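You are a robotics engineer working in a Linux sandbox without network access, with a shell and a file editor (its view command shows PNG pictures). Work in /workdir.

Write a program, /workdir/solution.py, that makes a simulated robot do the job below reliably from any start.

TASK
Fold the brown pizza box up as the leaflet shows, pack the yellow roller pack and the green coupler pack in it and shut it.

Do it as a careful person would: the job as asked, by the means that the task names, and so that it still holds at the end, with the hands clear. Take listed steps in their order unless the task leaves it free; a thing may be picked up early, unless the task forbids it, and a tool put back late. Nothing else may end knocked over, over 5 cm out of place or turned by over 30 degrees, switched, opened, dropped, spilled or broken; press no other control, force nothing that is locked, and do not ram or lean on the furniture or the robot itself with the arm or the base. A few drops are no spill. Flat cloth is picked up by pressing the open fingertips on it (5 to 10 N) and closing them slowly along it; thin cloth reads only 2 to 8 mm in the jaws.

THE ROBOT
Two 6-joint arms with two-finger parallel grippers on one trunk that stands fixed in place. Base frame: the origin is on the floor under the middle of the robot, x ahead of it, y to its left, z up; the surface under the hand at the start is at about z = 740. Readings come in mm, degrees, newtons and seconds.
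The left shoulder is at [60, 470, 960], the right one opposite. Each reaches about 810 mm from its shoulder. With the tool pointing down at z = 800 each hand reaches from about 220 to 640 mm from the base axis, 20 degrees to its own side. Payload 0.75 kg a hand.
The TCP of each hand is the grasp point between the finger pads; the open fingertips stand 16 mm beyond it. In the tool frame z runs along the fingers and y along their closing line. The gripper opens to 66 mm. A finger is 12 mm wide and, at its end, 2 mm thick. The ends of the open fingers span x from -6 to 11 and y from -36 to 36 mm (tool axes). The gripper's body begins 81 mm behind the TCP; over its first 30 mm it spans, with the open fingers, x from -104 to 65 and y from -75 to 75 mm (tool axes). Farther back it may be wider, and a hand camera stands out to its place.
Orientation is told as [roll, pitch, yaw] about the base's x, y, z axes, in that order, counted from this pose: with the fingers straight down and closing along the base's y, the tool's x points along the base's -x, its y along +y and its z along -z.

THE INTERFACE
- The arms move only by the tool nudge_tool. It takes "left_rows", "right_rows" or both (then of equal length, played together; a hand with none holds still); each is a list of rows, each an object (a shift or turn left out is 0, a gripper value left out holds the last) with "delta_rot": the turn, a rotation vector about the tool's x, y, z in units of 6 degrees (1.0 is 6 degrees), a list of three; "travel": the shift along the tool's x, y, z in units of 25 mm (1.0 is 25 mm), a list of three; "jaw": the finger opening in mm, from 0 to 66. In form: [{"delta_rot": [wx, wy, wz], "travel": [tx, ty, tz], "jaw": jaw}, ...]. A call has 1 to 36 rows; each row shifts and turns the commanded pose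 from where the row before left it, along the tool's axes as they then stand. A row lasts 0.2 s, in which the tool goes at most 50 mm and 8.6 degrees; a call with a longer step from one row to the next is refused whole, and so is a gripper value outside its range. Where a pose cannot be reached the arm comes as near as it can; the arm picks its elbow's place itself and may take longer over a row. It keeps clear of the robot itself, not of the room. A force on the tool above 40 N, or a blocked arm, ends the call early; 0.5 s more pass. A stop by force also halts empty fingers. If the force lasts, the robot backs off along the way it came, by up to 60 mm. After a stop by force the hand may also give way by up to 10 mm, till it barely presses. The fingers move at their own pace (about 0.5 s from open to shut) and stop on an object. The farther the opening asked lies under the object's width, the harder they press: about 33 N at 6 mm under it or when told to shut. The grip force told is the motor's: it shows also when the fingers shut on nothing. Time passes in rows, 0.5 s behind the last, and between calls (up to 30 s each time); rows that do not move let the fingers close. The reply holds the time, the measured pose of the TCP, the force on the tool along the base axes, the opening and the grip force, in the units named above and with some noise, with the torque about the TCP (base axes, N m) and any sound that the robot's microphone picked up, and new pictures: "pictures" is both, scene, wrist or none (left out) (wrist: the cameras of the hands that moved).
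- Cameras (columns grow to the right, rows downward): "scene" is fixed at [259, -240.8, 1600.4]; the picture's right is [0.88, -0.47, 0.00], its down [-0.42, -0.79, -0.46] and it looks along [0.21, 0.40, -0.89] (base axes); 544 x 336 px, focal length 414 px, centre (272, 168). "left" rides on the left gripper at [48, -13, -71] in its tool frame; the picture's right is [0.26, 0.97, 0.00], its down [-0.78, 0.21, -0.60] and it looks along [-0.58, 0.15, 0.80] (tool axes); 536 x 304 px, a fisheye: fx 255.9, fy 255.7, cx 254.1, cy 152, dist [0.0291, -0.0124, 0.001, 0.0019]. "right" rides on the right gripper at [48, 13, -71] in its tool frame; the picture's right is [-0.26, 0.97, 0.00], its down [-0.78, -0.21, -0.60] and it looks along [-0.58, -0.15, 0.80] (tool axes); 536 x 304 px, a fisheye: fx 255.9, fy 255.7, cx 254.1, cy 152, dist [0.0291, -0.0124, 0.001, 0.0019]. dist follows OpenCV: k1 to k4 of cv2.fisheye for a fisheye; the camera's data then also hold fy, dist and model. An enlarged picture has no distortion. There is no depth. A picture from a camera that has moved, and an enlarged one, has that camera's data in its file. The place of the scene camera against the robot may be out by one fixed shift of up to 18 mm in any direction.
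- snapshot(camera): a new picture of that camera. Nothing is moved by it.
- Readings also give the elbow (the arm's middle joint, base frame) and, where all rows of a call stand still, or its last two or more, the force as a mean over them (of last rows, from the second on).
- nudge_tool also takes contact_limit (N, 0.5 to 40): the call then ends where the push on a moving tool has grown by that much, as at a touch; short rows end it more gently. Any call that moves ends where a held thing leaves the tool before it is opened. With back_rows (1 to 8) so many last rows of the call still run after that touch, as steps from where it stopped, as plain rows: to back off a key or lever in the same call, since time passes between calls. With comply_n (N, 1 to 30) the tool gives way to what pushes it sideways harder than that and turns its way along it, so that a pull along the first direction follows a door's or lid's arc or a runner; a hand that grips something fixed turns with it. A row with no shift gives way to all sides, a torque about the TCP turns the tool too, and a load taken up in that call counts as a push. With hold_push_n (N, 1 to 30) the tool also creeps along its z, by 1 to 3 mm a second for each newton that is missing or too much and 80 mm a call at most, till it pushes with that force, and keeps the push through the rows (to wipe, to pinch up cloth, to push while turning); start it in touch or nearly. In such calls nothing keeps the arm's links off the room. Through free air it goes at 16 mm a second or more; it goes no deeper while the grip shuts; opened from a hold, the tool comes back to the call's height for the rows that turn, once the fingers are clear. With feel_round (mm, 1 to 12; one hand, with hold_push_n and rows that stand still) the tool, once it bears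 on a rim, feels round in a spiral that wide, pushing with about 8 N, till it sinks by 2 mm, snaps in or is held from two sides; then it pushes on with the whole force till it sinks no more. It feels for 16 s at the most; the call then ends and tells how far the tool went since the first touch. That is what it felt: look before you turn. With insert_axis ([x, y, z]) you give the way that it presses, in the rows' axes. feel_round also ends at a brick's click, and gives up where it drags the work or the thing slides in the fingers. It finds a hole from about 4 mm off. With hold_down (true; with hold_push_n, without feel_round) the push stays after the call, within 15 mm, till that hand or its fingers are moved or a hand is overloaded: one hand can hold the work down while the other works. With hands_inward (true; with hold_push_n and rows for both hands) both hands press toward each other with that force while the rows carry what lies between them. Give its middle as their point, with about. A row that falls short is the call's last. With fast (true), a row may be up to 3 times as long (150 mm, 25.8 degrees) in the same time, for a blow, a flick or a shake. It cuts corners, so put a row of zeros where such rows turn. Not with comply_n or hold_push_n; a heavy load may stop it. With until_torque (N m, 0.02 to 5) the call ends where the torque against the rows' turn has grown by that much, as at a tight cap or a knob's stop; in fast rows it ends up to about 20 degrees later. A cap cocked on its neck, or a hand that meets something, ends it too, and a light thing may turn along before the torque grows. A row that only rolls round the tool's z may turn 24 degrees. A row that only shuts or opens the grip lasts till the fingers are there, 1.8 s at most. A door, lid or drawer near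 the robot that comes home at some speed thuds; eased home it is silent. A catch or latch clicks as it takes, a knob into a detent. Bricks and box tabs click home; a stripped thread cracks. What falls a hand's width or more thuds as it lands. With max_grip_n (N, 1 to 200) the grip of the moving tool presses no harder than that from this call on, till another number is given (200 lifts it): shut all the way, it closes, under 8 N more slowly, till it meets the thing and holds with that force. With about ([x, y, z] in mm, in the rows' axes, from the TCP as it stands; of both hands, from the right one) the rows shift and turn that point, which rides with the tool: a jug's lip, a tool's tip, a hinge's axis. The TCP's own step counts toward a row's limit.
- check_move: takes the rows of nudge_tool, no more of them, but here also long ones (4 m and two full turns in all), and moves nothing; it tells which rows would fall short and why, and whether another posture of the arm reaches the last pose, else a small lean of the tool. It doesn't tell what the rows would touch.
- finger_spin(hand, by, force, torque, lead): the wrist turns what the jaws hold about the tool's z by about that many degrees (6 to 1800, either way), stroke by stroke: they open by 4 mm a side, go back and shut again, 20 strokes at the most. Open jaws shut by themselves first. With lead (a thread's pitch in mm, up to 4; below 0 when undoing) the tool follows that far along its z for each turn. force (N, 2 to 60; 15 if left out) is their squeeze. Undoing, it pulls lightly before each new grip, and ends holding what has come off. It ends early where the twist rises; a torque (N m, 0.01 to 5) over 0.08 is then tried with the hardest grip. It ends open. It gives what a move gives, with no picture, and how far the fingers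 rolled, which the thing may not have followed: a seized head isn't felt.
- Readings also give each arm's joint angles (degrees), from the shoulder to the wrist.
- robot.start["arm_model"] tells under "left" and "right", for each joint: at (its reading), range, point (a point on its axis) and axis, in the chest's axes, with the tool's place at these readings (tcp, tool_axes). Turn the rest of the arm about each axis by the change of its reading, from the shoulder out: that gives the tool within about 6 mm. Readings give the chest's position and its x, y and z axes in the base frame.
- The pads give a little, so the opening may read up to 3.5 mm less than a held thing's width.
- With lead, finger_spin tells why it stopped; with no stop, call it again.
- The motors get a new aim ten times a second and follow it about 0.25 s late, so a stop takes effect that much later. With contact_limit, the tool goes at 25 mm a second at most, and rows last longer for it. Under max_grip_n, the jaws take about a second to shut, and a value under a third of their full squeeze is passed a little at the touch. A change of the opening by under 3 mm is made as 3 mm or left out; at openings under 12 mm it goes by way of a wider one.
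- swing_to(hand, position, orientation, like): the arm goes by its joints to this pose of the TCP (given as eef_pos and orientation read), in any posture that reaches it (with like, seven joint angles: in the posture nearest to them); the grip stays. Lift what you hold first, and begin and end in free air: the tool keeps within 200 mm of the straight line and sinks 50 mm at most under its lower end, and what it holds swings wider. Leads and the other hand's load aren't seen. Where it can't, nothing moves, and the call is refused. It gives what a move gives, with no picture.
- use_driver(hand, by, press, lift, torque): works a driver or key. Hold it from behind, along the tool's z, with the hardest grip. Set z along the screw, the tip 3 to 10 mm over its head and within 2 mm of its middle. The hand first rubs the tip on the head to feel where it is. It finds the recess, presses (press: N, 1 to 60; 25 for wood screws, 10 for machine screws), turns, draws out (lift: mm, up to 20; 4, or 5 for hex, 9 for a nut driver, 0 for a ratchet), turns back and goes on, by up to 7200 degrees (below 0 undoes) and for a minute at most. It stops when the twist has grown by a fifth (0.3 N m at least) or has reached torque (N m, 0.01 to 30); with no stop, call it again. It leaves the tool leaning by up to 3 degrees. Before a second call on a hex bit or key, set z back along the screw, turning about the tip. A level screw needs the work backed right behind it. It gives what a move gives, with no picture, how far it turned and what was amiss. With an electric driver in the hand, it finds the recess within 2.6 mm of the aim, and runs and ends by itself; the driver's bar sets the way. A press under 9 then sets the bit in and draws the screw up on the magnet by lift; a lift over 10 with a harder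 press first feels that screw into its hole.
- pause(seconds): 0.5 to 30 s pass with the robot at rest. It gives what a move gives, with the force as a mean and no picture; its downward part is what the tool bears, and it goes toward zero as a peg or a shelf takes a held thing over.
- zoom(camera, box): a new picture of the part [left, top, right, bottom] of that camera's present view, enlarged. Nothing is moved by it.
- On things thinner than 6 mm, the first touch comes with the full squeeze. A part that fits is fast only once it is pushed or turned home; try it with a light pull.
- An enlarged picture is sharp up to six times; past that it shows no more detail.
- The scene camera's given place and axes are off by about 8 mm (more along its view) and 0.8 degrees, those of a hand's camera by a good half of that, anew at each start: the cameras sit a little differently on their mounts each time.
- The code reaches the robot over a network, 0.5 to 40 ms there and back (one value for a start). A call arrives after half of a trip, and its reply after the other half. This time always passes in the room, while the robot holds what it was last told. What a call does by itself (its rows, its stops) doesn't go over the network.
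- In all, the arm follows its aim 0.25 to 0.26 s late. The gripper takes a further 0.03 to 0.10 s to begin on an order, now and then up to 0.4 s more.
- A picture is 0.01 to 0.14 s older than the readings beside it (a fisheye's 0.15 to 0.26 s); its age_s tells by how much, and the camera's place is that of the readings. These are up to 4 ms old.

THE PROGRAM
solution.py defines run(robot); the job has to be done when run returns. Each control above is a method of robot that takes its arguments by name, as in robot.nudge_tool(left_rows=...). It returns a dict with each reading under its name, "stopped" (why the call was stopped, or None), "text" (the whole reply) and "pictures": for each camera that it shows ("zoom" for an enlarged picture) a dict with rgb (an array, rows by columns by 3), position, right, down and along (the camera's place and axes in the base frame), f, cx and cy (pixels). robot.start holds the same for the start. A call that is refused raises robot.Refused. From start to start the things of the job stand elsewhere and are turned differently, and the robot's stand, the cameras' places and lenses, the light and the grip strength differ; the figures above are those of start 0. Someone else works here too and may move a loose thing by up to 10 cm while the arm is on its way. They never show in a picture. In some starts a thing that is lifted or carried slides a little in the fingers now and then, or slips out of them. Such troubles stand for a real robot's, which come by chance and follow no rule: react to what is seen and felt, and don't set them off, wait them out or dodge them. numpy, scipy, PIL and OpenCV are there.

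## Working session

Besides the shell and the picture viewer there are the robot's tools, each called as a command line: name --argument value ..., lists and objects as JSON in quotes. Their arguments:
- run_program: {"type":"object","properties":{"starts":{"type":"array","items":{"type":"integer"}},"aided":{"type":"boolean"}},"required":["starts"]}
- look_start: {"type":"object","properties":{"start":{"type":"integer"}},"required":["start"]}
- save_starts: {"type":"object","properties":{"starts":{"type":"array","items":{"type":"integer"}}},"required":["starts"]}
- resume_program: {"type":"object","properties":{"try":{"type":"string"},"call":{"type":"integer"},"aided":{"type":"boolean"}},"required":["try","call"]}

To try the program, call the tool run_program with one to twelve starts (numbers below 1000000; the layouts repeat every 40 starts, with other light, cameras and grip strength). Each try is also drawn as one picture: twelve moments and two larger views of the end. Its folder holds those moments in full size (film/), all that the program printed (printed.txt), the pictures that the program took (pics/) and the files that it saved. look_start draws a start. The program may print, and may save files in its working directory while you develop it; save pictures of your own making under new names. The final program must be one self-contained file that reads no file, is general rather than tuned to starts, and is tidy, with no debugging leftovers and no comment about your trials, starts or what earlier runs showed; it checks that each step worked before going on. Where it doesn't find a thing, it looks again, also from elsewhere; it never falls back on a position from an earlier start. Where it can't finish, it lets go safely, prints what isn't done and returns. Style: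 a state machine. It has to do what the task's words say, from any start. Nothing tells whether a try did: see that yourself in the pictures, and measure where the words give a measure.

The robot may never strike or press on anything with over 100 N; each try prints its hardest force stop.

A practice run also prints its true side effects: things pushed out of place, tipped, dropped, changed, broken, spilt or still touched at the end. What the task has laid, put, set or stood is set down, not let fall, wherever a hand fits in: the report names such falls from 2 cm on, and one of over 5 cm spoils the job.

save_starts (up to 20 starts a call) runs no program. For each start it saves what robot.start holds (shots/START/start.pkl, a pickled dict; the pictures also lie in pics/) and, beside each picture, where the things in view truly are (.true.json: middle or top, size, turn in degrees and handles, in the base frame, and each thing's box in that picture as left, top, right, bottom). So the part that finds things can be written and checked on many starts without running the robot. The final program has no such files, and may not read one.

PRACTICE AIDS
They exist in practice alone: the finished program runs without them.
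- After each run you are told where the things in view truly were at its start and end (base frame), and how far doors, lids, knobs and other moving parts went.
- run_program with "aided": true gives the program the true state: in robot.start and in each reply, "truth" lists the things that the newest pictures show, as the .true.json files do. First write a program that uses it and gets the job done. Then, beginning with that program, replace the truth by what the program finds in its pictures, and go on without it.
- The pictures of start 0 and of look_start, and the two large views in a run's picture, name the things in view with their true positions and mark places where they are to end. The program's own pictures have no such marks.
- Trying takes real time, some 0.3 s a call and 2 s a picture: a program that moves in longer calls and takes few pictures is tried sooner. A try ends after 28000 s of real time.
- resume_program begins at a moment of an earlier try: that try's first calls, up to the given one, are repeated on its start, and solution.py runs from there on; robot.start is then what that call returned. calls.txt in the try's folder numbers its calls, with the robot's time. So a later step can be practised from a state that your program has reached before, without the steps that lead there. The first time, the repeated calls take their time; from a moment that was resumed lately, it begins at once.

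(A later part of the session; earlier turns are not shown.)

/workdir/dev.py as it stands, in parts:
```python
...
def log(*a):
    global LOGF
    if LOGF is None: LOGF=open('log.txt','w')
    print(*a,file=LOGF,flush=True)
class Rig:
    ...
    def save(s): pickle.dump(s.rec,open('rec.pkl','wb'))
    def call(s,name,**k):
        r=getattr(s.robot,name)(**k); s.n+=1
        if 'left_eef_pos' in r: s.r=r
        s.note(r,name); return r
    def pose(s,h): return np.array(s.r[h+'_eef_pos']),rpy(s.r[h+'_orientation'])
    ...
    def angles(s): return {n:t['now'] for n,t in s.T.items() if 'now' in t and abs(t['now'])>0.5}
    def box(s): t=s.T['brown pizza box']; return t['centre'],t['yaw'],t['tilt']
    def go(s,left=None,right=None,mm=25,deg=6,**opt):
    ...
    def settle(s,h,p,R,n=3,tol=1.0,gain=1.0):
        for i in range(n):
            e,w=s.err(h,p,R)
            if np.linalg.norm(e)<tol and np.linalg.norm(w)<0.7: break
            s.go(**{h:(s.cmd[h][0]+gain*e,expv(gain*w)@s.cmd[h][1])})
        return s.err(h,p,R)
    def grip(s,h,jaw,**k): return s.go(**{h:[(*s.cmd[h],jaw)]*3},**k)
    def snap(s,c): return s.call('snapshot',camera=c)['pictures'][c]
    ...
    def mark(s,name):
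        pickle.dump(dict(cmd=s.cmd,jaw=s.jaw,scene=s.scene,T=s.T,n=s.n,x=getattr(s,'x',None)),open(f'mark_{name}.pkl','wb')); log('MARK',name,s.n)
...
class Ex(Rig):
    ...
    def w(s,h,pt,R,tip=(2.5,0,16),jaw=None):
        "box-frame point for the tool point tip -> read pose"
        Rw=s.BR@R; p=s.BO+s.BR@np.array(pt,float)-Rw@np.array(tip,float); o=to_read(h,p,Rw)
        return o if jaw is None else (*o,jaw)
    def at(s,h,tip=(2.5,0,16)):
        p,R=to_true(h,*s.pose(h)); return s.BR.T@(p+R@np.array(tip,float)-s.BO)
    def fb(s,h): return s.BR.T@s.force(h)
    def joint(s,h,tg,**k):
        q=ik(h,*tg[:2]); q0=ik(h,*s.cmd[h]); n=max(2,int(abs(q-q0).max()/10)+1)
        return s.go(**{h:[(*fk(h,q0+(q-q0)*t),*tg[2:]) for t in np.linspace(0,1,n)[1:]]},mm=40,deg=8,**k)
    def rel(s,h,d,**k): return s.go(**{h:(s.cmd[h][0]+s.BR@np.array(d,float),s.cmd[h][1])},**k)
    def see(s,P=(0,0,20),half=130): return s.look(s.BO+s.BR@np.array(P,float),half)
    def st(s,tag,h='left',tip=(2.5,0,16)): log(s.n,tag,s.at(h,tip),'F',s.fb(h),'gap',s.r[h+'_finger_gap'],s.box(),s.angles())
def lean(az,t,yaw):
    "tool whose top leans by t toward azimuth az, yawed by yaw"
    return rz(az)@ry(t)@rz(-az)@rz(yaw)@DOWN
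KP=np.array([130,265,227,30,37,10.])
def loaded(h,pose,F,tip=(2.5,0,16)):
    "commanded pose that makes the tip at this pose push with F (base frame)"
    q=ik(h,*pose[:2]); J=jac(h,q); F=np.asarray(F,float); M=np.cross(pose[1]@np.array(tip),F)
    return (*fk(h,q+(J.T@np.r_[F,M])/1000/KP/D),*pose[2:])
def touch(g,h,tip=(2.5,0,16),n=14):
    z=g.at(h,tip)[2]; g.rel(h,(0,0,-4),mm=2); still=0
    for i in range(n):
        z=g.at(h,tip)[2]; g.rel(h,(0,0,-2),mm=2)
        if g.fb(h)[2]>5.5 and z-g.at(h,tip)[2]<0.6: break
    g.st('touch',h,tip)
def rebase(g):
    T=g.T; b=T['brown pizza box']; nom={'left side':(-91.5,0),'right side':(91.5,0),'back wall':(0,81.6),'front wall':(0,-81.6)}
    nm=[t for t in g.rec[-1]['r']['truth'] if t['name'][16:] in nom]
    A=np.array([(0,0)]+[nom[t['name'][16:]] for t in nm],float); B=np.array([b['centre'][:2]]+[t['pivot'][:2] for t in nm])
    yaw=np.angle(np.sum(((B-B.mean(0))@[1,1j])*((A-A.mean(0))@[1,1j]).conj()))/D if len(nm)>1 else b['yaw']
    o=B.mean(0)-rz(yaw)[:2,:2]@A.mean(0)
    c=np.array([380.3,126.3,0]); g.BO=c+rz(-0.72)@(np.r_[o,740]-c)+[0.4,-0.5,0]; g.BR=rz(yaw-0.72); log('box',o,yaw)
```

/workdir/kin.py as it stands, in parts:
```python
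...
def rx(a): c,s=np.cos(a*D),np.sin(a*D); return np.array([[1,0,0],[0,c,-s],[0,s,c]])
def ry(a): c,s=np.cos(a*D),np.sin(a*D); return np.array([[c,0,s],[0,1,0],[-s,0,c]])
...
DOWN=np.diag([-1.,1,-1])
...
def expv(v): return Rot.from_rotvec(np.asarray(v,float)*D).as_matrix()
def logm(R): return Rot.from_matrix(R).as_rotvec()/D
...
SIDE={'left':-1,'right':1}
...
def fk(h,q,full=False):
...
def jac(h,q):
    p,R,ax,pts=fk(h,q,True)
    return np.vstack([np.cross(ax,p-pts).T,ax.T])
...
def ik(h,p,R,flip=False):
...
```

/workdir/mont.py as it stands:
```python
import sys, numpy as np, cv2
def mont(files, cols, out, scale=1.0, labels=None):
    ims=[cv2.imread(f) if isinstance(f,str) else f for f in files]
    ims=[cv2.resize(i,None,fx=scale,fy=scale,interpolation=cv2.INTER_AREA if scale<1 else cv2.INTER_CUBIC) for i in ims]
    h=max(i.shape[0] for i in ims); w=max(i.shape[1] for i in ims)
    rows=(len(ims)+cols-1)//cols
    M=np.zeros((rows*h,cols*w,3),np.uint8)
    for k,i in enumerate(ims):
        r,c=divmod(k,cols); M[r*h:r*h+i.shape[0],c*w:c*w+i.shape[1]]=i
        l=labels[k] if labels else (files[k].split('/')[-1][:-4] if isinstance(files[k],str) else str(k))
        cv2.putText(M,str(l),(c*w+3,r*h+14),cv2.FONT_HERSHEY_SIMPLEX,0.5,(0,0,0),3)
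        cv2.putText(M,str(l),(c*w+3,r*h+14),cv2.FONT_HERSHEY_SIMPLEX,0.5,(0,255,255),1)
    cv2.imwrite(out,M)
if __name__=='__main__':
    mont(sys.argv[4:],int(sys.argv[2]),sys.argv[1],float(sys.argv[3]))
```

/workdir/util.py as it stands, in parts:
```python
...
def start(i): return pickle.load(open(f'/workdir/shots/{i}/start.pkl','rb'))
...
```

View /workdir/view/a.png

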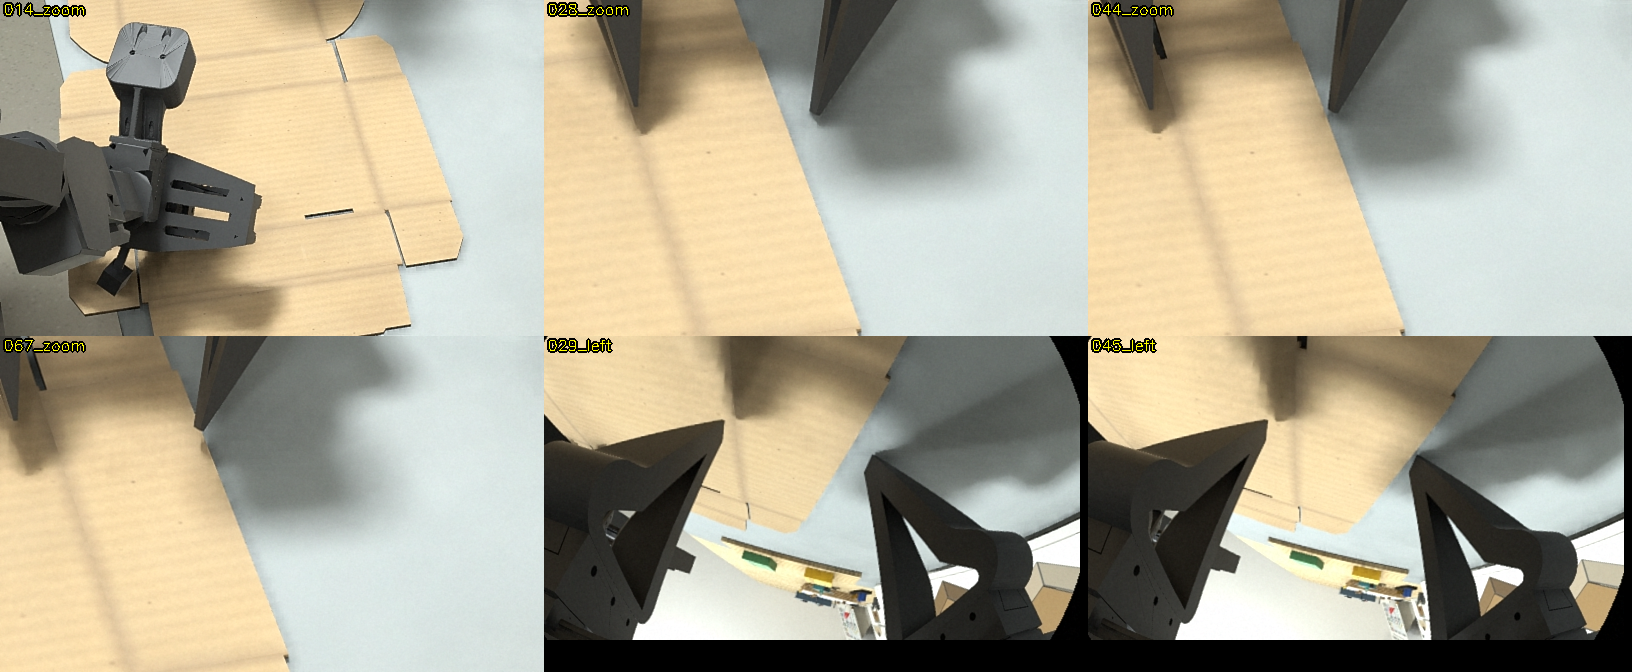

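```bash
cd /workdir; cat > solution.py <<'E'
import sys; sys.path.insert(0,'/workdir')
from dev import *
def run(robot):
    g=Ex(robot); g.scene=robot.start['pictures']['scene']
    try: body(g)
    finally: g.save()
def body(g):
    rng=np.random.default_rng(0)
    for h in SIDE:
        p=np.array([300,-250*SIDE[h],1000.]); r=g.call('swing_to',hand=h,position=list(p),orientation=[0,0,0]); g.cmd[h]=(p,DOWN); log(r['text'][-300:],g.pose(h)[0])
    out=[]
    for k in range(30):
        tg={}
        for h in SIDE:
            while 1:
                p=np.array([rng.uniform(280,450),-SIDE[h]*rng.uniform(110,300),rng.uniform(850,900)]); R=lean(-SIDE[h]*rng.uniform(40,130),rng.uniform(0,35),rng.uniform(-90,90)+SIDE[h]*40)
                q=ik(h,p,R)
                if q is not None and q[4]>20 and abs(q[5])<160: break
            tg[h]=q
        if k%3==0:
            Q=tg; q0={h:ik(h,*g.cmd[h]) for h in SIDE}
            g.go(**{h:[fk(h,q0[h]+(Q[h]-q0[h])*t) for t in np.linspace(0,1,8)[1:]] for h in SIDE},mm=40,deg=8)
        sg={h:rng.choice([-1,1],6) for h in SIDE}
        g.go(**{h:fk(h,Q[h]-sg[h]*2) for h in SIDE})
        g.go(**{h:fk(h,Q[h]) for h in SIDE},mm=[3,6,20][k%3],deg=6)
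        for h in SIDE: out.append((h,k%3,sg[h],Q[h],ik(h,*g.pose(h))))
    pickle.dump(out,open('fric.pkl','wb'))
    R=lean(-105,33,-25+90)
    g.joint('left',g.w('left',(80,150,200),lean(90,20,-90)))
    g.joint('right',g.w('right',(-30,-60,80),R,jaw=0)); g.settle('right',*g.w('right',(-30,-60,18),R)); touch(g,'right')
    c=g.cmd['right']
    g.go(right=loaded('right',c,[0,0,-12])); g.see(); g.st('12N','right'); rebase(g)
    g.mark('held')
    R=rx(-30)@lean(0,10,-90); s=np.sign(R[0,1]); tip=(2.5,33*s,16)
    g.joint('left',g.w('left',(157,40,80),R,tip)); g.go(left=g.w('left',(157,40,20),R,tip)); g.settle('left',*g.w('left',(154,40,14),R,tip)); g.st('above',tip=tip)
    touch(g,'left',tip)
    for i in range(4): g.rel('left',(-5,0,0),mm=2); g.see((140,30,10),60); g.st('in',tip=tip)
    for i in range(10): g.rel('left',(-0.5,0,3),mm=2); g.see((140,30,10),60); g.st('up',tip=tip)
    g.mark('lifted')
E
```

```text
(no output)
```

run_program --starts '[6]' --aided true

```text
start 6: the program ran to its end; ended at 153 s after 122 calls; force stops 0; side effects: spares box is still touched; picture: runs/008_start6/film.png
truly, at the start (base frame, mm): brown pizza box middle [380.0, 126.0, 741.0], turned -5.0 degrees; yellow roller pack middle [556.0, -203.0, 757.0], turned 99.0 degrees; brown pizza box inside top [381.0, 128.0, 743.0], turned -5.0 degrees; green coupler pack middle [447.0, -221.0, 757.0], turned 99.0 degrees; brown pizza box back wall middle [390.0, 234.0, 741.0], turned to -0.0 degrees (shut 90.0, open 0.0); brown pizza box left back ear middle [272.0, 244.0, 741.0], turned to 0.0 degrees (shut 90.0, open 0.0); brown pizza box left side middle [263.0, 136.0, 741.0], turned to -0.0 degrees (shut 90.0, open 0.0); brown pizza box right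 back ear middle [507.0, 224.0, 741.0], turned to 0.0 degrees (shut 90.0, open 0.0); brown pizza box right side middle [498.0, 117.0, 741.0], turned to 0.0 degrees (shut 90.0, open 0.0); brown pizza box lid middle [398.0, 337.0, 741.0], turned to 0.0 degrees (shut 90.0, open 0.0); brown pizza box front wall middle [371.0, 19.0, 741.0], turned to -0.0 degrees (shut 90.0, open 0.0); brown pizza box left lid wing middle [291.0, 349.0, 741.0], turned to 0.0 degrees (shut 90.0, open 0.0); brown pizza box left front ear middle [254.0, 29.0, 741.0], turned to -0.0 degrees (shut 90.0, open 0.0); brown pizza box right lid wing middle [506.0, 331.0, 741.0], turned to 0.0 degrees (shut 90.0, open 0.0); brown pizza box wall top middle [369.0, -11.0, 741.0], turned to -0.0 degrees (shut 90.0, open 0.0); brown pizza box right front ear middle [489.0, 9.0, 741.0], turned to -0.0 degrees (shut 90.0, open 0.0)
truly, at the end (base frame, mm): brown pizza box middle [375.0, 129.0, 741.0], turned -2.0 degrees; yellow roller pack middle [556.0, -203.0, 757.0], turned 99.0 degrees; brown pizza box inside top [375.0, 131.0, 743.0], turned -2.0 degrees; green coupler pack middle [447.0, -221.0, 757.0], turned 99.0 degrees; brown pizza box front wall middle [372.0, 21.0, 742.0], turned to 0.0 degrees (shut 90.0, open 0.0); brown pizza box right side middle [493.0, 125.0, 741.0], turned to -0.0 degrees (shut 90.0, open 0.0); brown pizza box right back ear middle [496.0, 233.0, 742.0], turned to 0.0 degrees (shut 90.0, open 0.0); brown pizza box wall top middle [371.0, -9.0, 742.0], turned to -0.0 degrees (shut 90.0, open 0.0); brown pizza box left front ear middle [254.0, 25.0, 742.0], turned to 0.0 degrees (shut 90.0, open 0.0); brown pizza box inner wall middle [370.0, -38.0, 742.0], turned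 to -0.0 degrees (shut 90.0, open 0.0); brown pizza box left side middle [257.0, 133.0, 742.0], turned to 0.0 degrees (shut 90.0, open 0.0); brown pizza box back wall middle [378.0, 237.0, 741.0], turned to 0.0 degrees (shut 90.0, open 0.0); brown pizza box right front ear middle [490.0, 18.0, 742.0], turned to 0.0 degrees (shut 90.0, open 0.0); brown pizza box right lid wing middle [489.0, 340.0, 742.0], turned to 0.0 degrees (shut 90.0, open 0.0); brown pizza box left back ear middle [260.0, 240.0, 742.0], turned to 0.0 degrees (shut 90.0, open 0.0); brown pizza box lid middle [382.0, 340.0, 741.0], turned to -0.0 degrees (shut 90.0, open 0.0)
truly, parts that move: brown pizza box back wall turns from 90 (shut) to 0 (open) degrees: -0 at the start, -0 to -0 on the way, 0 at the end; brown pizza box left back ear turns from 90 (shut) to 0 (open) degrees: 0 at the start, 0 to 0 on the way, 0 at the end; brown pizza box left side turns from 90 (shut) to 0 (open) degrees: -0 at the start, -0 to -0 on the way, 0 at the end; brown pizza box right back ear turns from 90 (shut) to 0 (open) degrees: 0 at the start, 0 to 0 on the way, 0 at the end; brown pizza box right side turns from 90 (shut) to 0 (open) degrees: 0 at the start, 0 to 0 on the way, -0 at the end; brown pizza box lid turns from 90 (shut) to 0 (open) degrees: 0 at the start, 0 to 0 on the way, -0 at the end; brown pizza box front wall turns from 90 (shut) to 0 (open) degrees: -0 at the start, -0 to -0 on the way, 0 at the end; brown pizza box left lid wing turns from 90 (shut) to 0 (open) degrees: 0 at the start, 0 to 0 on the way, 0 at the end
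```

```bash
cd /workdir; R=$(ls -d runs/* | tail -1); cut -c1-200 $R/log.txt | grep -v '^\(left\|right\|chest\)'; cat > t6.py <<'E'
from fitlib import *
import sys
np.set_printoptions(precision=2,suppress=True,linewidth=220)
out=pickle.load(open(sys.argv[1]+'/fric.pkl','rb'))
for h in SIDE:
    O=[o for o in out if o[0]==h]; S=np.array([o[2] for o in O]); E=np.array([o[3]-o[4] for o in O]); K=np.array([o[1] for o in O])
    for j in range(6):
        A=np.c_[np.ones(len(O)),S[:,j]*(K==0),S[:,j]*(K==1),S[:,j]*(K==2)]; x=np.linalg.lstsq(A,E[:,j],rcond=None)[0]; print(h,j,x,np.std(E[:,j]-A@x).round(2))
E
python3 t6.py $R
```

```text
orce: [-1.4, -1.6, -2.3]
t_force: [5.6, 6.0, 1.2]
84 touch [-29.  -59.1   7.4] F [-4.  -7.9  7.1] gap 0.0 ([381.0, 127.0, 742.0], -5.0, 0) {}
86 12N [-29.7 -59.5   7.1] F [ 1.6  0.7 16.1] gap 0.0 ([381.0, 127.0, 741.0], -5.0, 0) {}
box [380.6 126.6] -4.630148476540526
MARK held 86
89 above [153.9  40.3  13.6] F [ 0.  -0.3  2.3] gap 65.9 ([380.0, 127.0, 741.0], -5.0, 0) {}
94 touch [153.1  39.6   3.7] F [-4.9  3.3  6.9] gap 65.0 ([380.0, 127.0, 741.0], -5.0, 0) {}
96 in [153.   39.7   3.6] F [10.1 -2.2  6.7] gap 65.3 ([380.0, 127.0, 741.0], -5.0, 0) {}
98 in [152.4  39.9   3.5] F [15.3 -5.2  3.1] gap 65.9 ([380.0, 127.0, 741.0], -5.0, 0) {}
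100 in [148.3  41.3   3.7] F [17.8 -4.9  2.4] gap 65.9 ([380.0, 127.0, 741.0], -5.0, 0) {}
102 in [144.4  42.6   3.6] F [17.3 -4.2  1.2] gap 65.9 ([380.0, 127.0, 741.0], -5.0, 0) {}
104 up [143.7  43.    3.8] F [18.9 -4.5 -0.8] gap 65.9 ([380.0, 127.0, 741.0], -5.0, 0) {}
106 up [142.2  45.    3.5] F [17.4 -4.6 -3.1] gap 65.9 ([379.0, 127.0, 741.0], -4.0, 0) {}
108 up [140.1  45.9   3.6] F [14.9 -3.7 -5.2] gap 65.9 ([378.0, 128.0, 741.0], -3.0, 0) {}
110 up [138.5  46.9   3.5] F [14.2 -2.5 -4.9] gap 65.9 ([376.0, 128.0, 741.0], -3.0, 0) {}
112 up [137.   47.4   5. ] F [14.8 -3.  -6.3] gap 65.9 ([375.0, 129.0, 741.0], -2.0, 0) {}
114 up [132.1  45.    6.6] F [13.4 -2.7 -4. ] gap 65.9 ([375.0, 129.0, 741.0], -2.0, 0) {}
116 up [126.9  39.    6.7] F [11.4 -5.1 -6.4] gap 65.9 ([375.0, 129.0, 741.0], -2.0, 0) {}
118 up [126.9  39.2   9.9] F [12.2 -3.9 -5.4] gap 65.9 ([375.0, 129.0, 741.0], -2.0, 0) {}
120 up [126.8  39.1  12.8] F [11.9 -4.1 -6.6] gap 65.9 ([375.0, 129.0, 741.0], -2.0, 0) {}
122 up [126.1  39.4  16.5] F [12.3 -3.8 -7. ] gap 65.9 ([375.0, 129.0, 741.0], -2.0, 0) {}
MARK lifted 122
left 0 [-0.12  0.17  0.24  0.08] 0.12
left 1 [-0.85  0.61  0.74  0.73] 0.17
left 2 [-0.53  0.4   0.37  0.49] 0.15
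left 3 [0.15 0.26 0.17 0.25] 0.19
left 4 [0.19 0.24 0.12 0.27] 0.15
left 5 [-0.11  0.18  0.21  0.06] 0.26
right 0 [0.   0.1  0.13 0.03] 0.12
right 1 [-0.95  0.56  0.6   0.72] 0.17
right 2 [-0.22  0.31  0.4   0.29] 0.22
right 3 [0.06 0.23 0.12 0.22] 0.29
right 4 [-0.06  0.19  0.19  0.18] 0.16
right 5 [0.06 0.06 0.13 0.02] 0.35
```

```bash
cd /workdir; cat > t6.py <<'E'
from fitlib import *
import sys
np.set_printoptions(precision=2,suppress=True,linewidth=220)
def grav(h,q):
    p,R,ax,pts=fk(h,q,True)
    ms=[(0.8,pts[1]*0.3+pts[2]*0.7,2),(0.7,pts[2]*0.5+pts[3]*0.5,4),(0.9,pts[3]+R[:,2]*85,6)]
    t=np.zeros(6)
    for m,c,k in ms: t[:k]+=np.cross(ax[:k],c-pts[:k])@[0,0,-9.81*m]/1000
    return t
out=pickle.load(open(sys.argv[1]+'/fric.pkl','rb'))
for h in SIDE:
    O=[o for o in out if o[0]==h]; S=np.array([o[2] for o in O]); E=np.array([o[3]-o[4] for o in O]); G=np.array([grav(h,o[3]) for o in O])
    for j in range(1,5):
        A=np.c_[np.ones(len(O)),S[:,j],G[:,j]-G[:,j].mean(),S[:,j]*(G[:,j]-G[:,j].mean())]; x=np.linalg.lstsq(A,E[:,j],rcond=None)[0]; print(h,j,x,np.std(E[:,j]-A@x).round(2),G[:,j].mean().round(2),G[:,j].std().round(2))
E
python3 t6.py runs/008_start6
cat >> dev.py <<'E'
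FRIC=np.array([.15,.66,.37,.2,.19,.12]); SAG=np.array([0,-.9,-.37,0,0,0])
class Fl(Ex):
    "joint level following with friction and sag fed forward; des holds read-space joints"
    def anchor(s):
        s.des={}; s.c={h:SAG.copy() for h in SIDE}; s.s={h:np.zeros(6) for h in SIDE}; s.F={h:np.zeros(6) for h in SIDE}
        for h in SIDE:
            p=np.array([300,-250*SIDE[h],1000.]); s.call('swing_to',hand=h,position=list(p),orientation=[0,0,0]); s.cmd[h]=(p,DOWN); s.des[h]=s.qm(h)
    def qm(s,h): return ik(h,*s.pose(h))
    def mark(s,name): s.x=(s.des,s.c,s.s,s.F,s.BO,s.BR); Rig.mark(s,name)
    def restore(s,path): Rig.restore(s,path); s.des,s.c,s.s,s.F,s.BO,s.BR=s.x
    def flow(s,h,way,mm=10,deg=4,F=(0,0,0),tip=(2.5,0,16),joint=False,ff=1.0,**opt):
        way=way if isinstance(way,list) else [way]
        q=s.des[h]; Q=[q]; Jw=[s.jaw[h]]
        for w in way:
            p,R=fk(h,Q[-1]); v=logm(R.T@w[1]); q0=Q[-1]; q1=ik(h,*w[:2]); j0=Jw[-1]; j1=w[2] if len(w)>2 else j0
            n=max(1,int(np.ceil(max(np.linalg.norm(w[0]-p)/mm,np.linalg.norm(v)/deg,abs(q1-q0).max()/deg if joint else 0)-1e-3)))
            for t in np.arange(1,n+1)/n:
                Q.append(q0+(q1-q0)*t if joint else ik(h,p+(w[0]-p)*t,R@expv(v*t))); Jw.append(j0+(j1-j0)*t)
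        rows=[]; F=s.BR@np.array(F,float); F0=s.F[h]
        for k in range(1,len(Q)):
            d=Q[k]-Q[k-1]; s.s[h]=np.tanh(d/max(0.02,0.06*abs(d).max()))*ff
            W=np.r_[F,np.cross(fk(h,Q[k])[1]@np.array(tip),F)]; t=min(1,k/2) if len(Q)>2 else 1; s.F[h]=F0+(W-F0)*t
            rows.append((*fk(h,Q[k]+s.c[h]+FRIC*s.s[h]+jac(h,Q[k]).T@s.F[h]/1000/KP/D),Jw[k]))
        s.des[h]=Q[-1]
        return s.go(**{h:rows},mm=48,deg=8.4,**opt)
    def fix(s,h,n=1,tol=0.8):
        for i in range(n):
            e=s.des[h]-s.qm(h); pe=fk(h,s.des[h])[0]-s.pose(h)[0]
            if np.linalg.norm(pe)<tol: break
            sg=np.where(abs(e)>0.06,np.sign(e),s.s[h])
            same=(sg*s.s[h]>0.5); s.c[h]=s.c[h]+np.where(same|(abs(s.s[h])<0.5),0.8*e,0.5*e); s.s[h]=np.where(same,sg,0.8*sg)
            s.go(**{h:fk(h,s.des[h]+s.c[h]+FRIC*s.s[h])})
        return fk(h,s.des[h])[0]-s.pose(h)[0]
    def here(s,h): s.des[h]=s.qm(h)
    def eye(s,c='left'): s.snap(c)
E
cat > solution.py <<'E'
import sys; sys.path.insert(0,'/workdir')
from dev import *
def run(robot):
    g=Fl(robot); g.scene=robot.start['pictures']['scene']
    try: body(g)
    finally: g.save()
def body(g):
    g.anchor(); h='left'
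    g.flow('right',(np.array([300,-430,950.]),DOWN),mm=40,joint=True)
    R0=rx(-20)@lean(0,0,-90); s=np.sign(R0[0,1])
    def pose(th,gap,xb,z,y=30):
        return g.w(h,(xb,y,z),ry(-th)@R0,(2.5,-s*gap/2,16),jaw=gap)
    B=lambda gap:(2.5,-s*gap/2,16); A=lambda gap:(2.5,s*gap/2,16)
    def st(t):
        gp=g.r['left_finger_gap']; g.see((120,30,20),60); log(g.n,t,'B',g.at(h,B(gp)),'A',g.at(h,A(gp)),'F',g.fb(h),'gap',gp,g.r['left_grasp_force'],g.box(),g.angles())
    g.flow(h,pose(-2.6,66,84,60),mm=40,deg=8,joint=True); g.flow(h,pose(-2.6,66,84,14)); log(g.fix(h,0),g.fix(h,1),g.fix(h,1)); st('above')
    g.flow(h,pose(-2.6,66,84,5),mm=3,F=(0,0,-5)); st('down')
    g.flow(h,pose(-2.6,66,84,5),mm=3,F=(0,0,-15),tip=B(33)); st('press'); g.eye()
    g.mark('pressed')
    g.grip(h,52,max_grip_n=7); st('shut')
    g.grip(h,52); st('shut'); g.eye()
    gp=g.r['left_finger_gap']; xb=g.at(h,B(gp))[0]
    for th in (1,4,8,12,18,24,30,38):
        g.flow(h,[(*pose(th,gp,xb,5)[:2],45)],mm=3,deg=1.5,F=(0,0,-13),tip=B(gp)); st(th)
    g.eye(); g.mark('lifted')
    g.grip(h,66); st('open')
    g.flow(h,pose(38,66,xb,70)); st('away')
    g.call('pause',seconds=10); st('wait')
E
```

```text
left 1 [-0.86  0.68 -0.14  0.13] 0.13 6.11 0.76
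left 2 [-0.54  0.4  -0.19 -0.23] 0.15 3.08 0.19
left 3 [ 0.16  0.23 -0.21 -0.6 ] 0.18 -0.18 0.09
left 4 [ 0.18  0.21 -0.19 -0.14] 0.16 -0.01 0.12
right 1 [-1.03  0.72 -0.18  0.1 ] 0.13 6.25 0.91
right 2 [-0.23  0.33 -0.06 -0.14] 0.22 3.17 0.2
right 3 [ 0.05  0.17 -1.31 -0.39] 0.26 -0.16 0.11
right 4 [-0.06  0.18  0.11  0.13] 0.15 0.03 0.15
```

run_program --starts '[6]' --aided true

```text
start 6: the program ran to its end; ended at 47 s after 41 calls; force stops 0; side effects: none; picture: runs/009_start6/film.png
truly, at the start (base frame, mm): brown pizza box middle [380.0, 126.0, 741.0], turned -5.0 degrees; yellow roller pack middle [556.0, -203.0, 757.0], turned 99.0 degrees; brown pizza box inside top [381.0, 128.0, 743.0], turned -5.0 degrees; green coupler pack middle [447.0, -221.0, 757.0], turned 99.0 degrees; brown pizza box back wall middle [390.0, 234.0, 741.0], turned to -0.0 degrees (shut 90.0, open 0.0); brown pizza box left back ear middle [272.0, 244.0, 741.0], turned to 0.0 degrees (shut 90.0, open 0.0); brown pizza box left side middle [263.0, 136.0, 741.0], turned to -0.0 degrees (shut 90.0, open 0.0); brown pizza box right back ear middle [507.0, 224.0, 741.0], turned to 0.0 degrees (shut 90.0, open 0.0); brown pizza box right side middle [498.0, 117.0, 741.0], turned to 0.0 degrees (shut 90.0, open 0.0); brown pizza box lid middle [398.0, 337.0, 741.0], turned to 0.0 degrees (shut 90.0, open 0.0); brown pizza box front wall middle [371.0, 19.0, 741.0], turned to -0.0 degrees (shut 90.0, open 0.0); brown pizza box left lid wing middle [291.0, 349.0, 741.0], turned to 0.0 degrees (shut 90.0, open 0.0); brown pizza box left front ear middle [254.0, 29.0, 741.0], turned to -0.0 degrees (shut 90.0, open 0.0); brown pizza box right lid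 wing middle [506.0, 331.0, 741.0], turned to 0.0 degrees (shut 90.0, open 0.0); brown pizza box wall top middle [369.0, -11.0, 741.0], turned to -0.0 degrees (shut 90.0, open 0.0); brown pizza box right front ear middle [489.0, 9.0, 741.0], turned to -0.0 degrees (shut 90.0, open 0.0)
truly, at the end (base frame, mm): brown pizza box middle [382.0, 126.0, 742.0], turned -5.0 degrees; yellow roller pack middle [556.0, -203.0, 757.0], turned 99.0 degrees; brown pizza box inside top [382.0, 128.0, 743.0], turned -5.0 degrees; green coupler pack middle [447.0, -221.0, 757.0], turned 99.0 degrees; brown pizza box right side middle [500.0, 117.0, 743.0], turned to 2.5 degrees (shut 90.0, open 0.0); brown pizza box right back ear middle [508.0, 224.0, 743.0], turned to 0.0 degrees (shut 90.0, open 0.0); brown pizza box back wall middle [391.0, 234.0, 742.0], turned to -0.0 degrees (shut 90.0, open 0.0); brown pizza box right front ear middle [491.0, 10.0, 743.0], turned to 0.0 degrees (shut 90.0, open 0.0); brown pizza box front wall middle [373.0, 18.0, 742.0], turned to 0.0 degrees (shut 90.0, open 0.0); brown pizza box right lid wing middle [507.0, 332.0, 742.0], turned to 0.0 degrees (shut 90.0, open 0.0); brown pizza box wall top middle [371.0, -11.0, 742.0], turned to -0.0 degrees (shut 90.0, open 0.0); brown pizza box lid middle [399.0, 337.0, 741.0], turned to 0.0 degrees (shut 90.0, open 0.0); brown pizza box inner wall middle [369.0, -41.0, 742.0], turned to -0.0 degrees (shut 90.0, open 0.0); brown pizza box left side middle [264.0, 136.0, 742.0], turned to 0.0 degrees (shut 90.0, open 0.0); brown pizza box left back ear middle [273.0, 243.0, 742.0], turned to 0.0 degrees (shut 90.0, open 0.0); brown pizza box left front ear middle [256.0, 29.0, 742.0], turned to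 0.0 degrees (shut 90.0, open 0.0)
truly, parts that move: brown pizza box back wall turns from 90 (shut) to 0 (open) degrees: -0 at the start, -0 to -0 on the way, -0 at the end; brown pizza box left back ear turns from 90 (shut) to 0 (open) degrees: 0 at the start, 0 to 0 on the way, 0 at the end; brown pizza box left side turns from 90 (shut) to 0 (open) degrees: -0 at the start, -0 to -0 on the way, 0 at the end; brown pizza box right back ear turns from 90 (shut) to 0 (open) degrees: 0 at the start, 0 to 0 on the way, 0 at the end; brown pizza box right side turns from 90 (shut) to 0 (open) degrees: 0 at the start, 0 to 16.5 on the way, 2.5 at the end; brown pizza box lid turns from 90 (shut) to 0 (open) degrees: 0 at the start, 0 to 0 on the way, 0 at the end; brown pizza box front wall turns from 90 (shut) to 0 (open) degrees: -0 at the start, -0 to -0 on the way, 0 at the end; brown pizza box left lid wing turns from 90 (shut) to 0 (open) degrees: 0 at the start, 0 to 0 on the way, 0 at the end
```

```bash
cd /workdir; R=$(ls -d runs/* | tail -1); cut -c1-220 $R/log.txt | grep -v '^\(left\|right\|chest\)'; python3 mont.py view/a.png 3 0.8 $(ls $R/pics/*zoom.png | sed -n '3p;5p;8p;11p;13p;15p')
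```

```text
[ 2.4 -2.5  3.4] [-1.4  1.2  1.3] [0.3 0.  2.7]
8 above B [83.8 30.1 11.2] A [149.6  29.9   8.3] F [ 8.7 -3.8 -5. ] gap 65.9 0.2 ([380.0, 126.0, 741.0], -5.0, 0) {}
10 down B [84.1 30.8  5.2] A [149.3  30.3   2.4] F [-8.8  4.  10. ] gap 65.3 0.0 ([380.0, 126.0, 741.0], -5.0, 0) {}
12 press B [84.5 30.9  4.7] A [149.4  30.4   2.2] F [ 3.6 -1.7 15.4] gap 65.0 0.0 ([381.0, 126.0, 741.0], -5.0, 0) {}
MARK pressed 13
15 shut B [86.  31.   4.4] A [146.5  30.4   2.2] F [ 4.3 -2.2 16.3] gap 60.5 5.5 ([382.0, 126.0, 741.0], -5.0, 0) {}
17 shut B [86.  31.   4.4] A [146.5  30.4   2.2] F [ 4.8 -0.9 15.3] gap 60.5 5.8 ([382.0, 126.0, 741.0], -5.0, 0) {}
20 1 B [85.6 31.   4.7] A [145.9  30.5   6.3] F [ 8.9 -4.4  8.9] gap 60.3 6.5 ([382.0, 126.0, 741.0], -5.0, 0) {'right side': 4.3}
22 4 B [85.7 31.1  4.7] A [145.8  30.5   9.2] F [ 9.8 -4.5  6.8] gap 60.2 5.1 ([382.0, 126.0, 741.0], -5.0, 0) {'right side': 7.6}
24 8 B [85.3 31.1  4.7] A [144.7  30.6  13.1] F [ 9.7 -4.8  8.3] gap 60.0 6.7 ([382.0, 126.0, 741.0], -5.0, 0) {'right side': 12.0}
26 12 B [85.5 30.9  4.8] A [144.   30.3  17.1] F [ 9.1 -5.1  8.6] gap 59.7 5.5 ([382.0, 126.0, 741.0], -5.0, 0) {'right side': 16.5}
28 18 B [85.7 31.3  5. ] A [129.9  30.3  18.9] F [ 4.  -2.7  9.4] gap 46.4 0.1 ([382.0, 127.0, 741.0], -5.0, 0) {'right side': 2.5}
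30 24 B [85.4 31.3  5.1] A [127.9  29.9  23. ] F [ 3.9 -1.4  7.8] gap 46.2 0.0 ([382.0, 127.0, 741.0], -5.0, 0) {'right side': 2.5}
32 30 B [85.1 31.3  5. ] A [125.2  30.1  27.2] F [ 4.1 -1.4  7.7] gap 45.8 0.1 ([382.0, 127.0, 741.0], -5.0, 0) {'right side': 2.5}
34 38 B [77.7 29.1 -0.1] A [115.7  28.   24.8] F [2.3 0.  6.9] gap 45.4 0.1 ([385.0, 126.0, 741.0], -5.0, 0) {'right side': 2.5}
MARK lifted 35
37 open B [75.2 29.7  0.6] A [129.2  28.   37.3] F [-0.3  0.4  3.1] gap 65.3 0.0 ([383.0, 126.0, 741.0], -5.0, 0) {'right side': 2.5}
  ! 38 ["left hand out of reach, approached as far as the arm can: row 3 (row 3: the arm can't take that pose from this posture; short by 5.0 mm and 0.0 degrees)"]
39 away B [82.1 27.  26.8] A [135.1  25.9  65.9] F [ 6.3 -4.7 -7.9] gap 65.9 0.0 ([382.0, 126.0, 742.0], -5.0, 0) {'right side': 2.5}
41 wait B [81.9 27.3 28.3] A [135.   26.4  67.4] F [ 4.1 -3.9 -5.8] gap 65.9 0.1 ([382.0, 126.0, 742.0], -5.0, 0) {'right side': 2.5}
```

View /workdir/view/a.png

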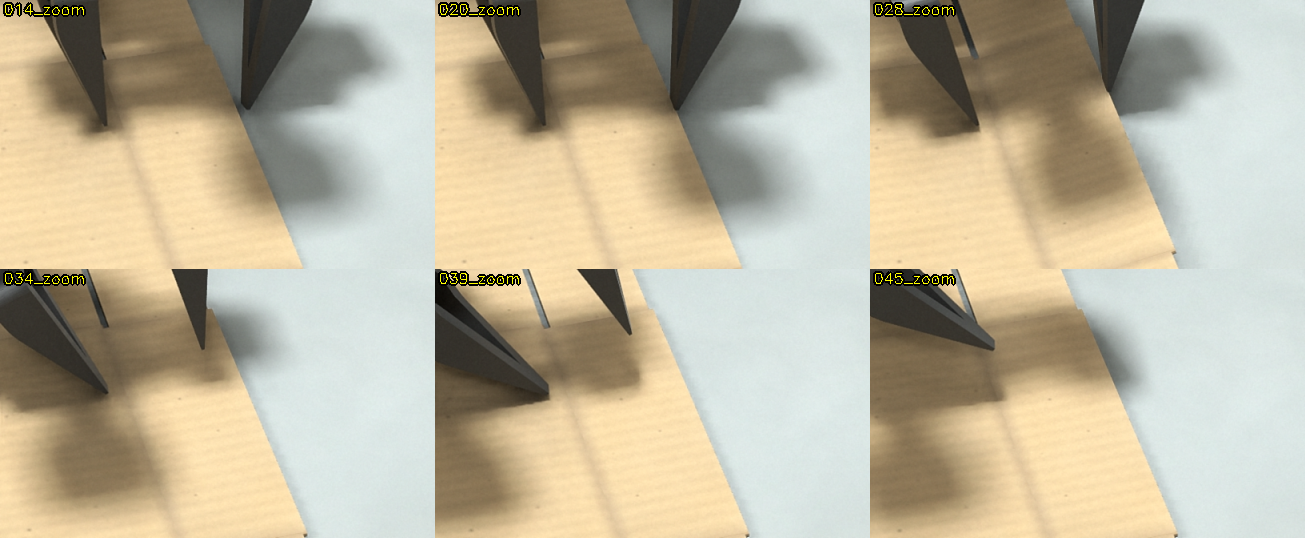

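```bash
cd /workdir; cat > solution.py <<'E'
import sys; sys.path.insert(0,'/workdir')
from dev import *
def run(robot):
    g=Fl(robot); g.restore('/workdir/runs/009_start6/mark_pressed.pkl')
    try: body(g)
    finally: g.save()
def body(g):
    h='left'
    R0=rx(-20)@lean(0,0,-90); s=np.sign(R0[0,1])
    def pose(th,gap,xb,z,y=30,a=20):
        return g.w(h,(xb,y,z),ry(-th)@rx(20-a)@R0,(2.5,-s*gap/2,16),jaw=gap)
    B=lambda gap:(2.5,-s*gap/2,16); A=lambda gap:(2.5,s*gap/2,16)
    def st(t):
        gp=g.r['left_finger_gap']; g.see((120,30,20),60); log(g.n,t,'B',g.at(h,B(gp)),'A',g.at(h,A(gp)),'F',g.fb(h),'gap',gp,g.r['left_grasp_force'],g.box(),g.angles(),g.q(h))
    g.grip(h,45,max_grip_n=11); st('shut')
    gp=g.r['left_finger_gap']; xb=g.at(h,B(gp))[0]
    g.flow(h,[(*pose(th,gp,xb,5,a=20-th*0.7)[:2],45) for th in range(0,36,5)],mm=10,deg=6.2,F=(0,0,-15),tip=B(gp)); st(35)
    g.call('pause',seconds=1); st('wait')
    g.grip(h,66); st('open')
    g.call('pause',seconds=10); st('wait')
    g.mark('open')
E
```

```text
(no output)
```

resume_program --try "009_start6" --call 13 --aided true

```text
start 6: the program ran to its end; ended at 37 s after 10 calls; force stops 0; side effects: spares box is still touched; picture: runs/010_start6/film.png
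truly, at the start (base frame, mm): brown pizza box middle [380.0, 126.0, 741.0], turned -5.0 degrees; yellow roller pack middle [556.0, -203.0, 757.0], turned 99.0 degrees; brown pizza box inside top [381.0, 128.0, 743.0], turned -5.0 degrees; green coupler pack middle [447.0, -221.0, 757.0], turned 99.0 degrees; brown pizza box back wall middle [390.0, 234.0, 741.0], turned to -0.0 degrees (shut 90.0, open 0.0); brown pizza box left back ear middle [272.0, 244.0, 741.0], turned to 0.0 degrees (shut 90.0, open 0.0); brown pizza box left side middle [263.0, 136.0, 741.0], turned to -0.0 degrees (shut 90.0, open 0.0); brown pizza box right back ear middle [507.0, 224.0, 741.0], turned to 0.0 degrees (shut 90.0, open 0.0); brown pizza box right side middle [498.0, 117.0, 741.0], turned to 0.0 degrees (shut 90.0, open 0.0); brown pizza box lid middle [398.0, 337.0, 741.0], turned to 0.0 degrees (shut 90.0, open 0.0); brown pizza box front wall middle [371.0, 19.0, 741.0], turned to -0.0 degrees (shut 90.0, open 0.0); brown pizza box left lid wing middle [291.0, 349.0, 741.0], turned to 0.0 degrees (shut 90.0, open 0.0); brown pizza box left front ear middle [254.0, 29.0, 741.0], turned to -0.0 degrees (shut 90.0, open 0.0); brown pizza box right lid wing middle [506.0, 331.0, 741.0], turned to 0.0 degrees (shut 90.0, open 0.0); brown pizza box wall top middle [369.0, -11.0, 741.0], turned to -0.0 degrees (shut 90.0, open 0.0); brown pizza box right front ear middle [489.0, 9.0, 741.0], turned to -0.0 degrees (shut 90.0, open 0.0)
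truly, at the end (base frame, mm): brown pizza box middle [379.0, 127.0, 741.0], turned -5.0 degrees; yellow roller pack middle [556.0, -203.0, 757.0], turned 99.0 degrees; brown pizza box inside top [379.0, 129.0, 743.0], turned -5.0 degrees; green coupler pack middle [447.0, -221.0, 757.0], turned 99.0 degrees; brown pizza box right side middle [497.0, 118.0, 742.0], turned to 0.1 degrees (shut 90.0, open 0.0); brown pizza box right back ear middle [505.0, 225.0, 742.0], turned to 0.0 degrees (shut 90.0, open 0.0); brown pizza box back wall middle [387.0, 235.0, 741.0], turned to 0.0 degrees (shut 90.0, open 0.0); brown pizza box right front ear middle [488.0, 11.0, 742.0], turned to 0.0 degrees (shut 90.0, open 0.0); brown pizza box front wall middle [370.0, 19.0, 742.0], turned to 0.0 degrees (shut 90.0, open 0.0); brown pizza box right lid wing middle [503.0, 333.0, 742.0], turned to 0.0 degrees (shut 90.0, open 0.0); brown pizza box wall top middle [368.0, -11.0, 742.0], turned to -0.0 degrees (shut 90.0, open 0.0); brown pizza box lid middle [396.0, 338.0, 741.0], turned to -0.0 degrees (shut 90.0, open 0.0); brown pizza box inner wall middle [365.0, -40.0, 742.0], turned to -0.0 degrees (shut 90.0, open 0.0); brown pizza box left side middle [261.0, 137.0, 742.0], turned to 0.0 degrees (shut 90.0, open 0.0); brown pizza box left back ear middle [270.0, 244.0, 742.0], turned to 0.0 degrees (shut 90.0, open 0.0); brown pizza box left front ear middle [253.0, 29.0, 742.0], turned to 0.0 degrees (shut 90.0, open 0.0)
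truly, parts that move: brown pizza box back wall turns from 90 (shut) to 0 (open) degrees: -0 at the start, -0 to -0 on the way, 0 at the end; brown pizza box left back ear turns from 90 (shut) to 0 (open) degrees: 0 at the start, 0 to 0 on the way, 0 at the end; brown pizza box left side turns from 90 (shut) to 0 (open) degrees: -0 at the start, -0 to -0 on the way, 0 at the end; brown pizza box right back ear turns from 90 (shut) to 0 (open) degrees: 0 at the start, 0 to 0 on the way, 0 at the end; brown pizza box right side turns from 90 (shut) to 0 (open) degrees: 0 at the start, 0 to 0.2 on the way, 0.1 at the end; brown pizza box lid turns from 90 (shut) to 0 (open) degrees: 0 at the start, 0 to 0 on the way, -0 at the end; brown pizza box front wall turns from 90 (shut) to 0 (open) degrees: -0 at the start, -0 to -0 on the way, 0 at the end; brown pizza box left lid wing turns from 90 (shut) to 0 (open) degrees: 0 at the start, 0 to 0 on the way, 0 at the end
```

```bash
cd /workdir; R=$(ls -d runs/* | tail -1); cut -c1-220 $R/log.txt | grep -v '^\(left\|right\|chest\)'; tail -22 $R/calls.txt | head -16 | tr '\n' ';'
```

```text
2 shut B [86.3 30.9  4.4] A [146.6  30.3   2.3] F [ 3.9 -2.2 15.7] gap 60.3 10.0 ([382.0, 126.0, 741.0], -5.0, 0) {} [ 29.6  50.3  71.5  22.3  55.7 -78.8]
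4 35 B [88.4 31.9  4.2] A [126.2  33.1  29.6] F [ 3.6 -0.8 11.2] gap 45.6 0.1 ([381.0, 127.0, 741.0], -5.0, 0) {} [ 46.8  41.1  93.7 -53.2  33.7  -3.1]
6 wait B [88.5 31.9  4.2] A [126.   32.9  29.5] F [ 3.6 -1.5 12.5] gap 45.3 0.1 ([381.0, 127.0, 741.0], -5.0, 0) {} [ 46.8  41.1  93.8 -53.5  33.8  -3. ]
8 open B [86.  31.9  4.5] A [139.3  33.3  41.3] F [0.6 1.7 3.2] gap 64.8 0.1 ([379.0, 127.0, 741.0], -5.0, 0) {} [ 46.5  40.7  93.3 -53.6  33.9  -3.5]
10 wait B [85.8 31.9  4.5] A [139.3  33.3  41.4] F [1.3 0.1 4.2] gap 65.0 0.0 ([379.0, 127.0, 741.0], -5.0, 0) {} [ 46.5  40.7  93.3 -53.5  33.9  -3.6]
MARK open 10
2 2.6 s swing_to;3 5.0 s nudge_tool;4 8.7 s nudge_tool;5 10.2 s nudge_tool;6 10.9 s nudge_tool;7 11.7 s nudge_tool;8 11.7 s zoom;9 13.1 s nudge_tool;10 13.1 s zoom;11 13.8 s nudge_tool;12 13.8 s zoom;13 13.8 s snapshot;14 19.7 s nudge_tool;15 19.8 s zoom;16 23.1 s nudge_tool;17 23.1 s zoom;
```

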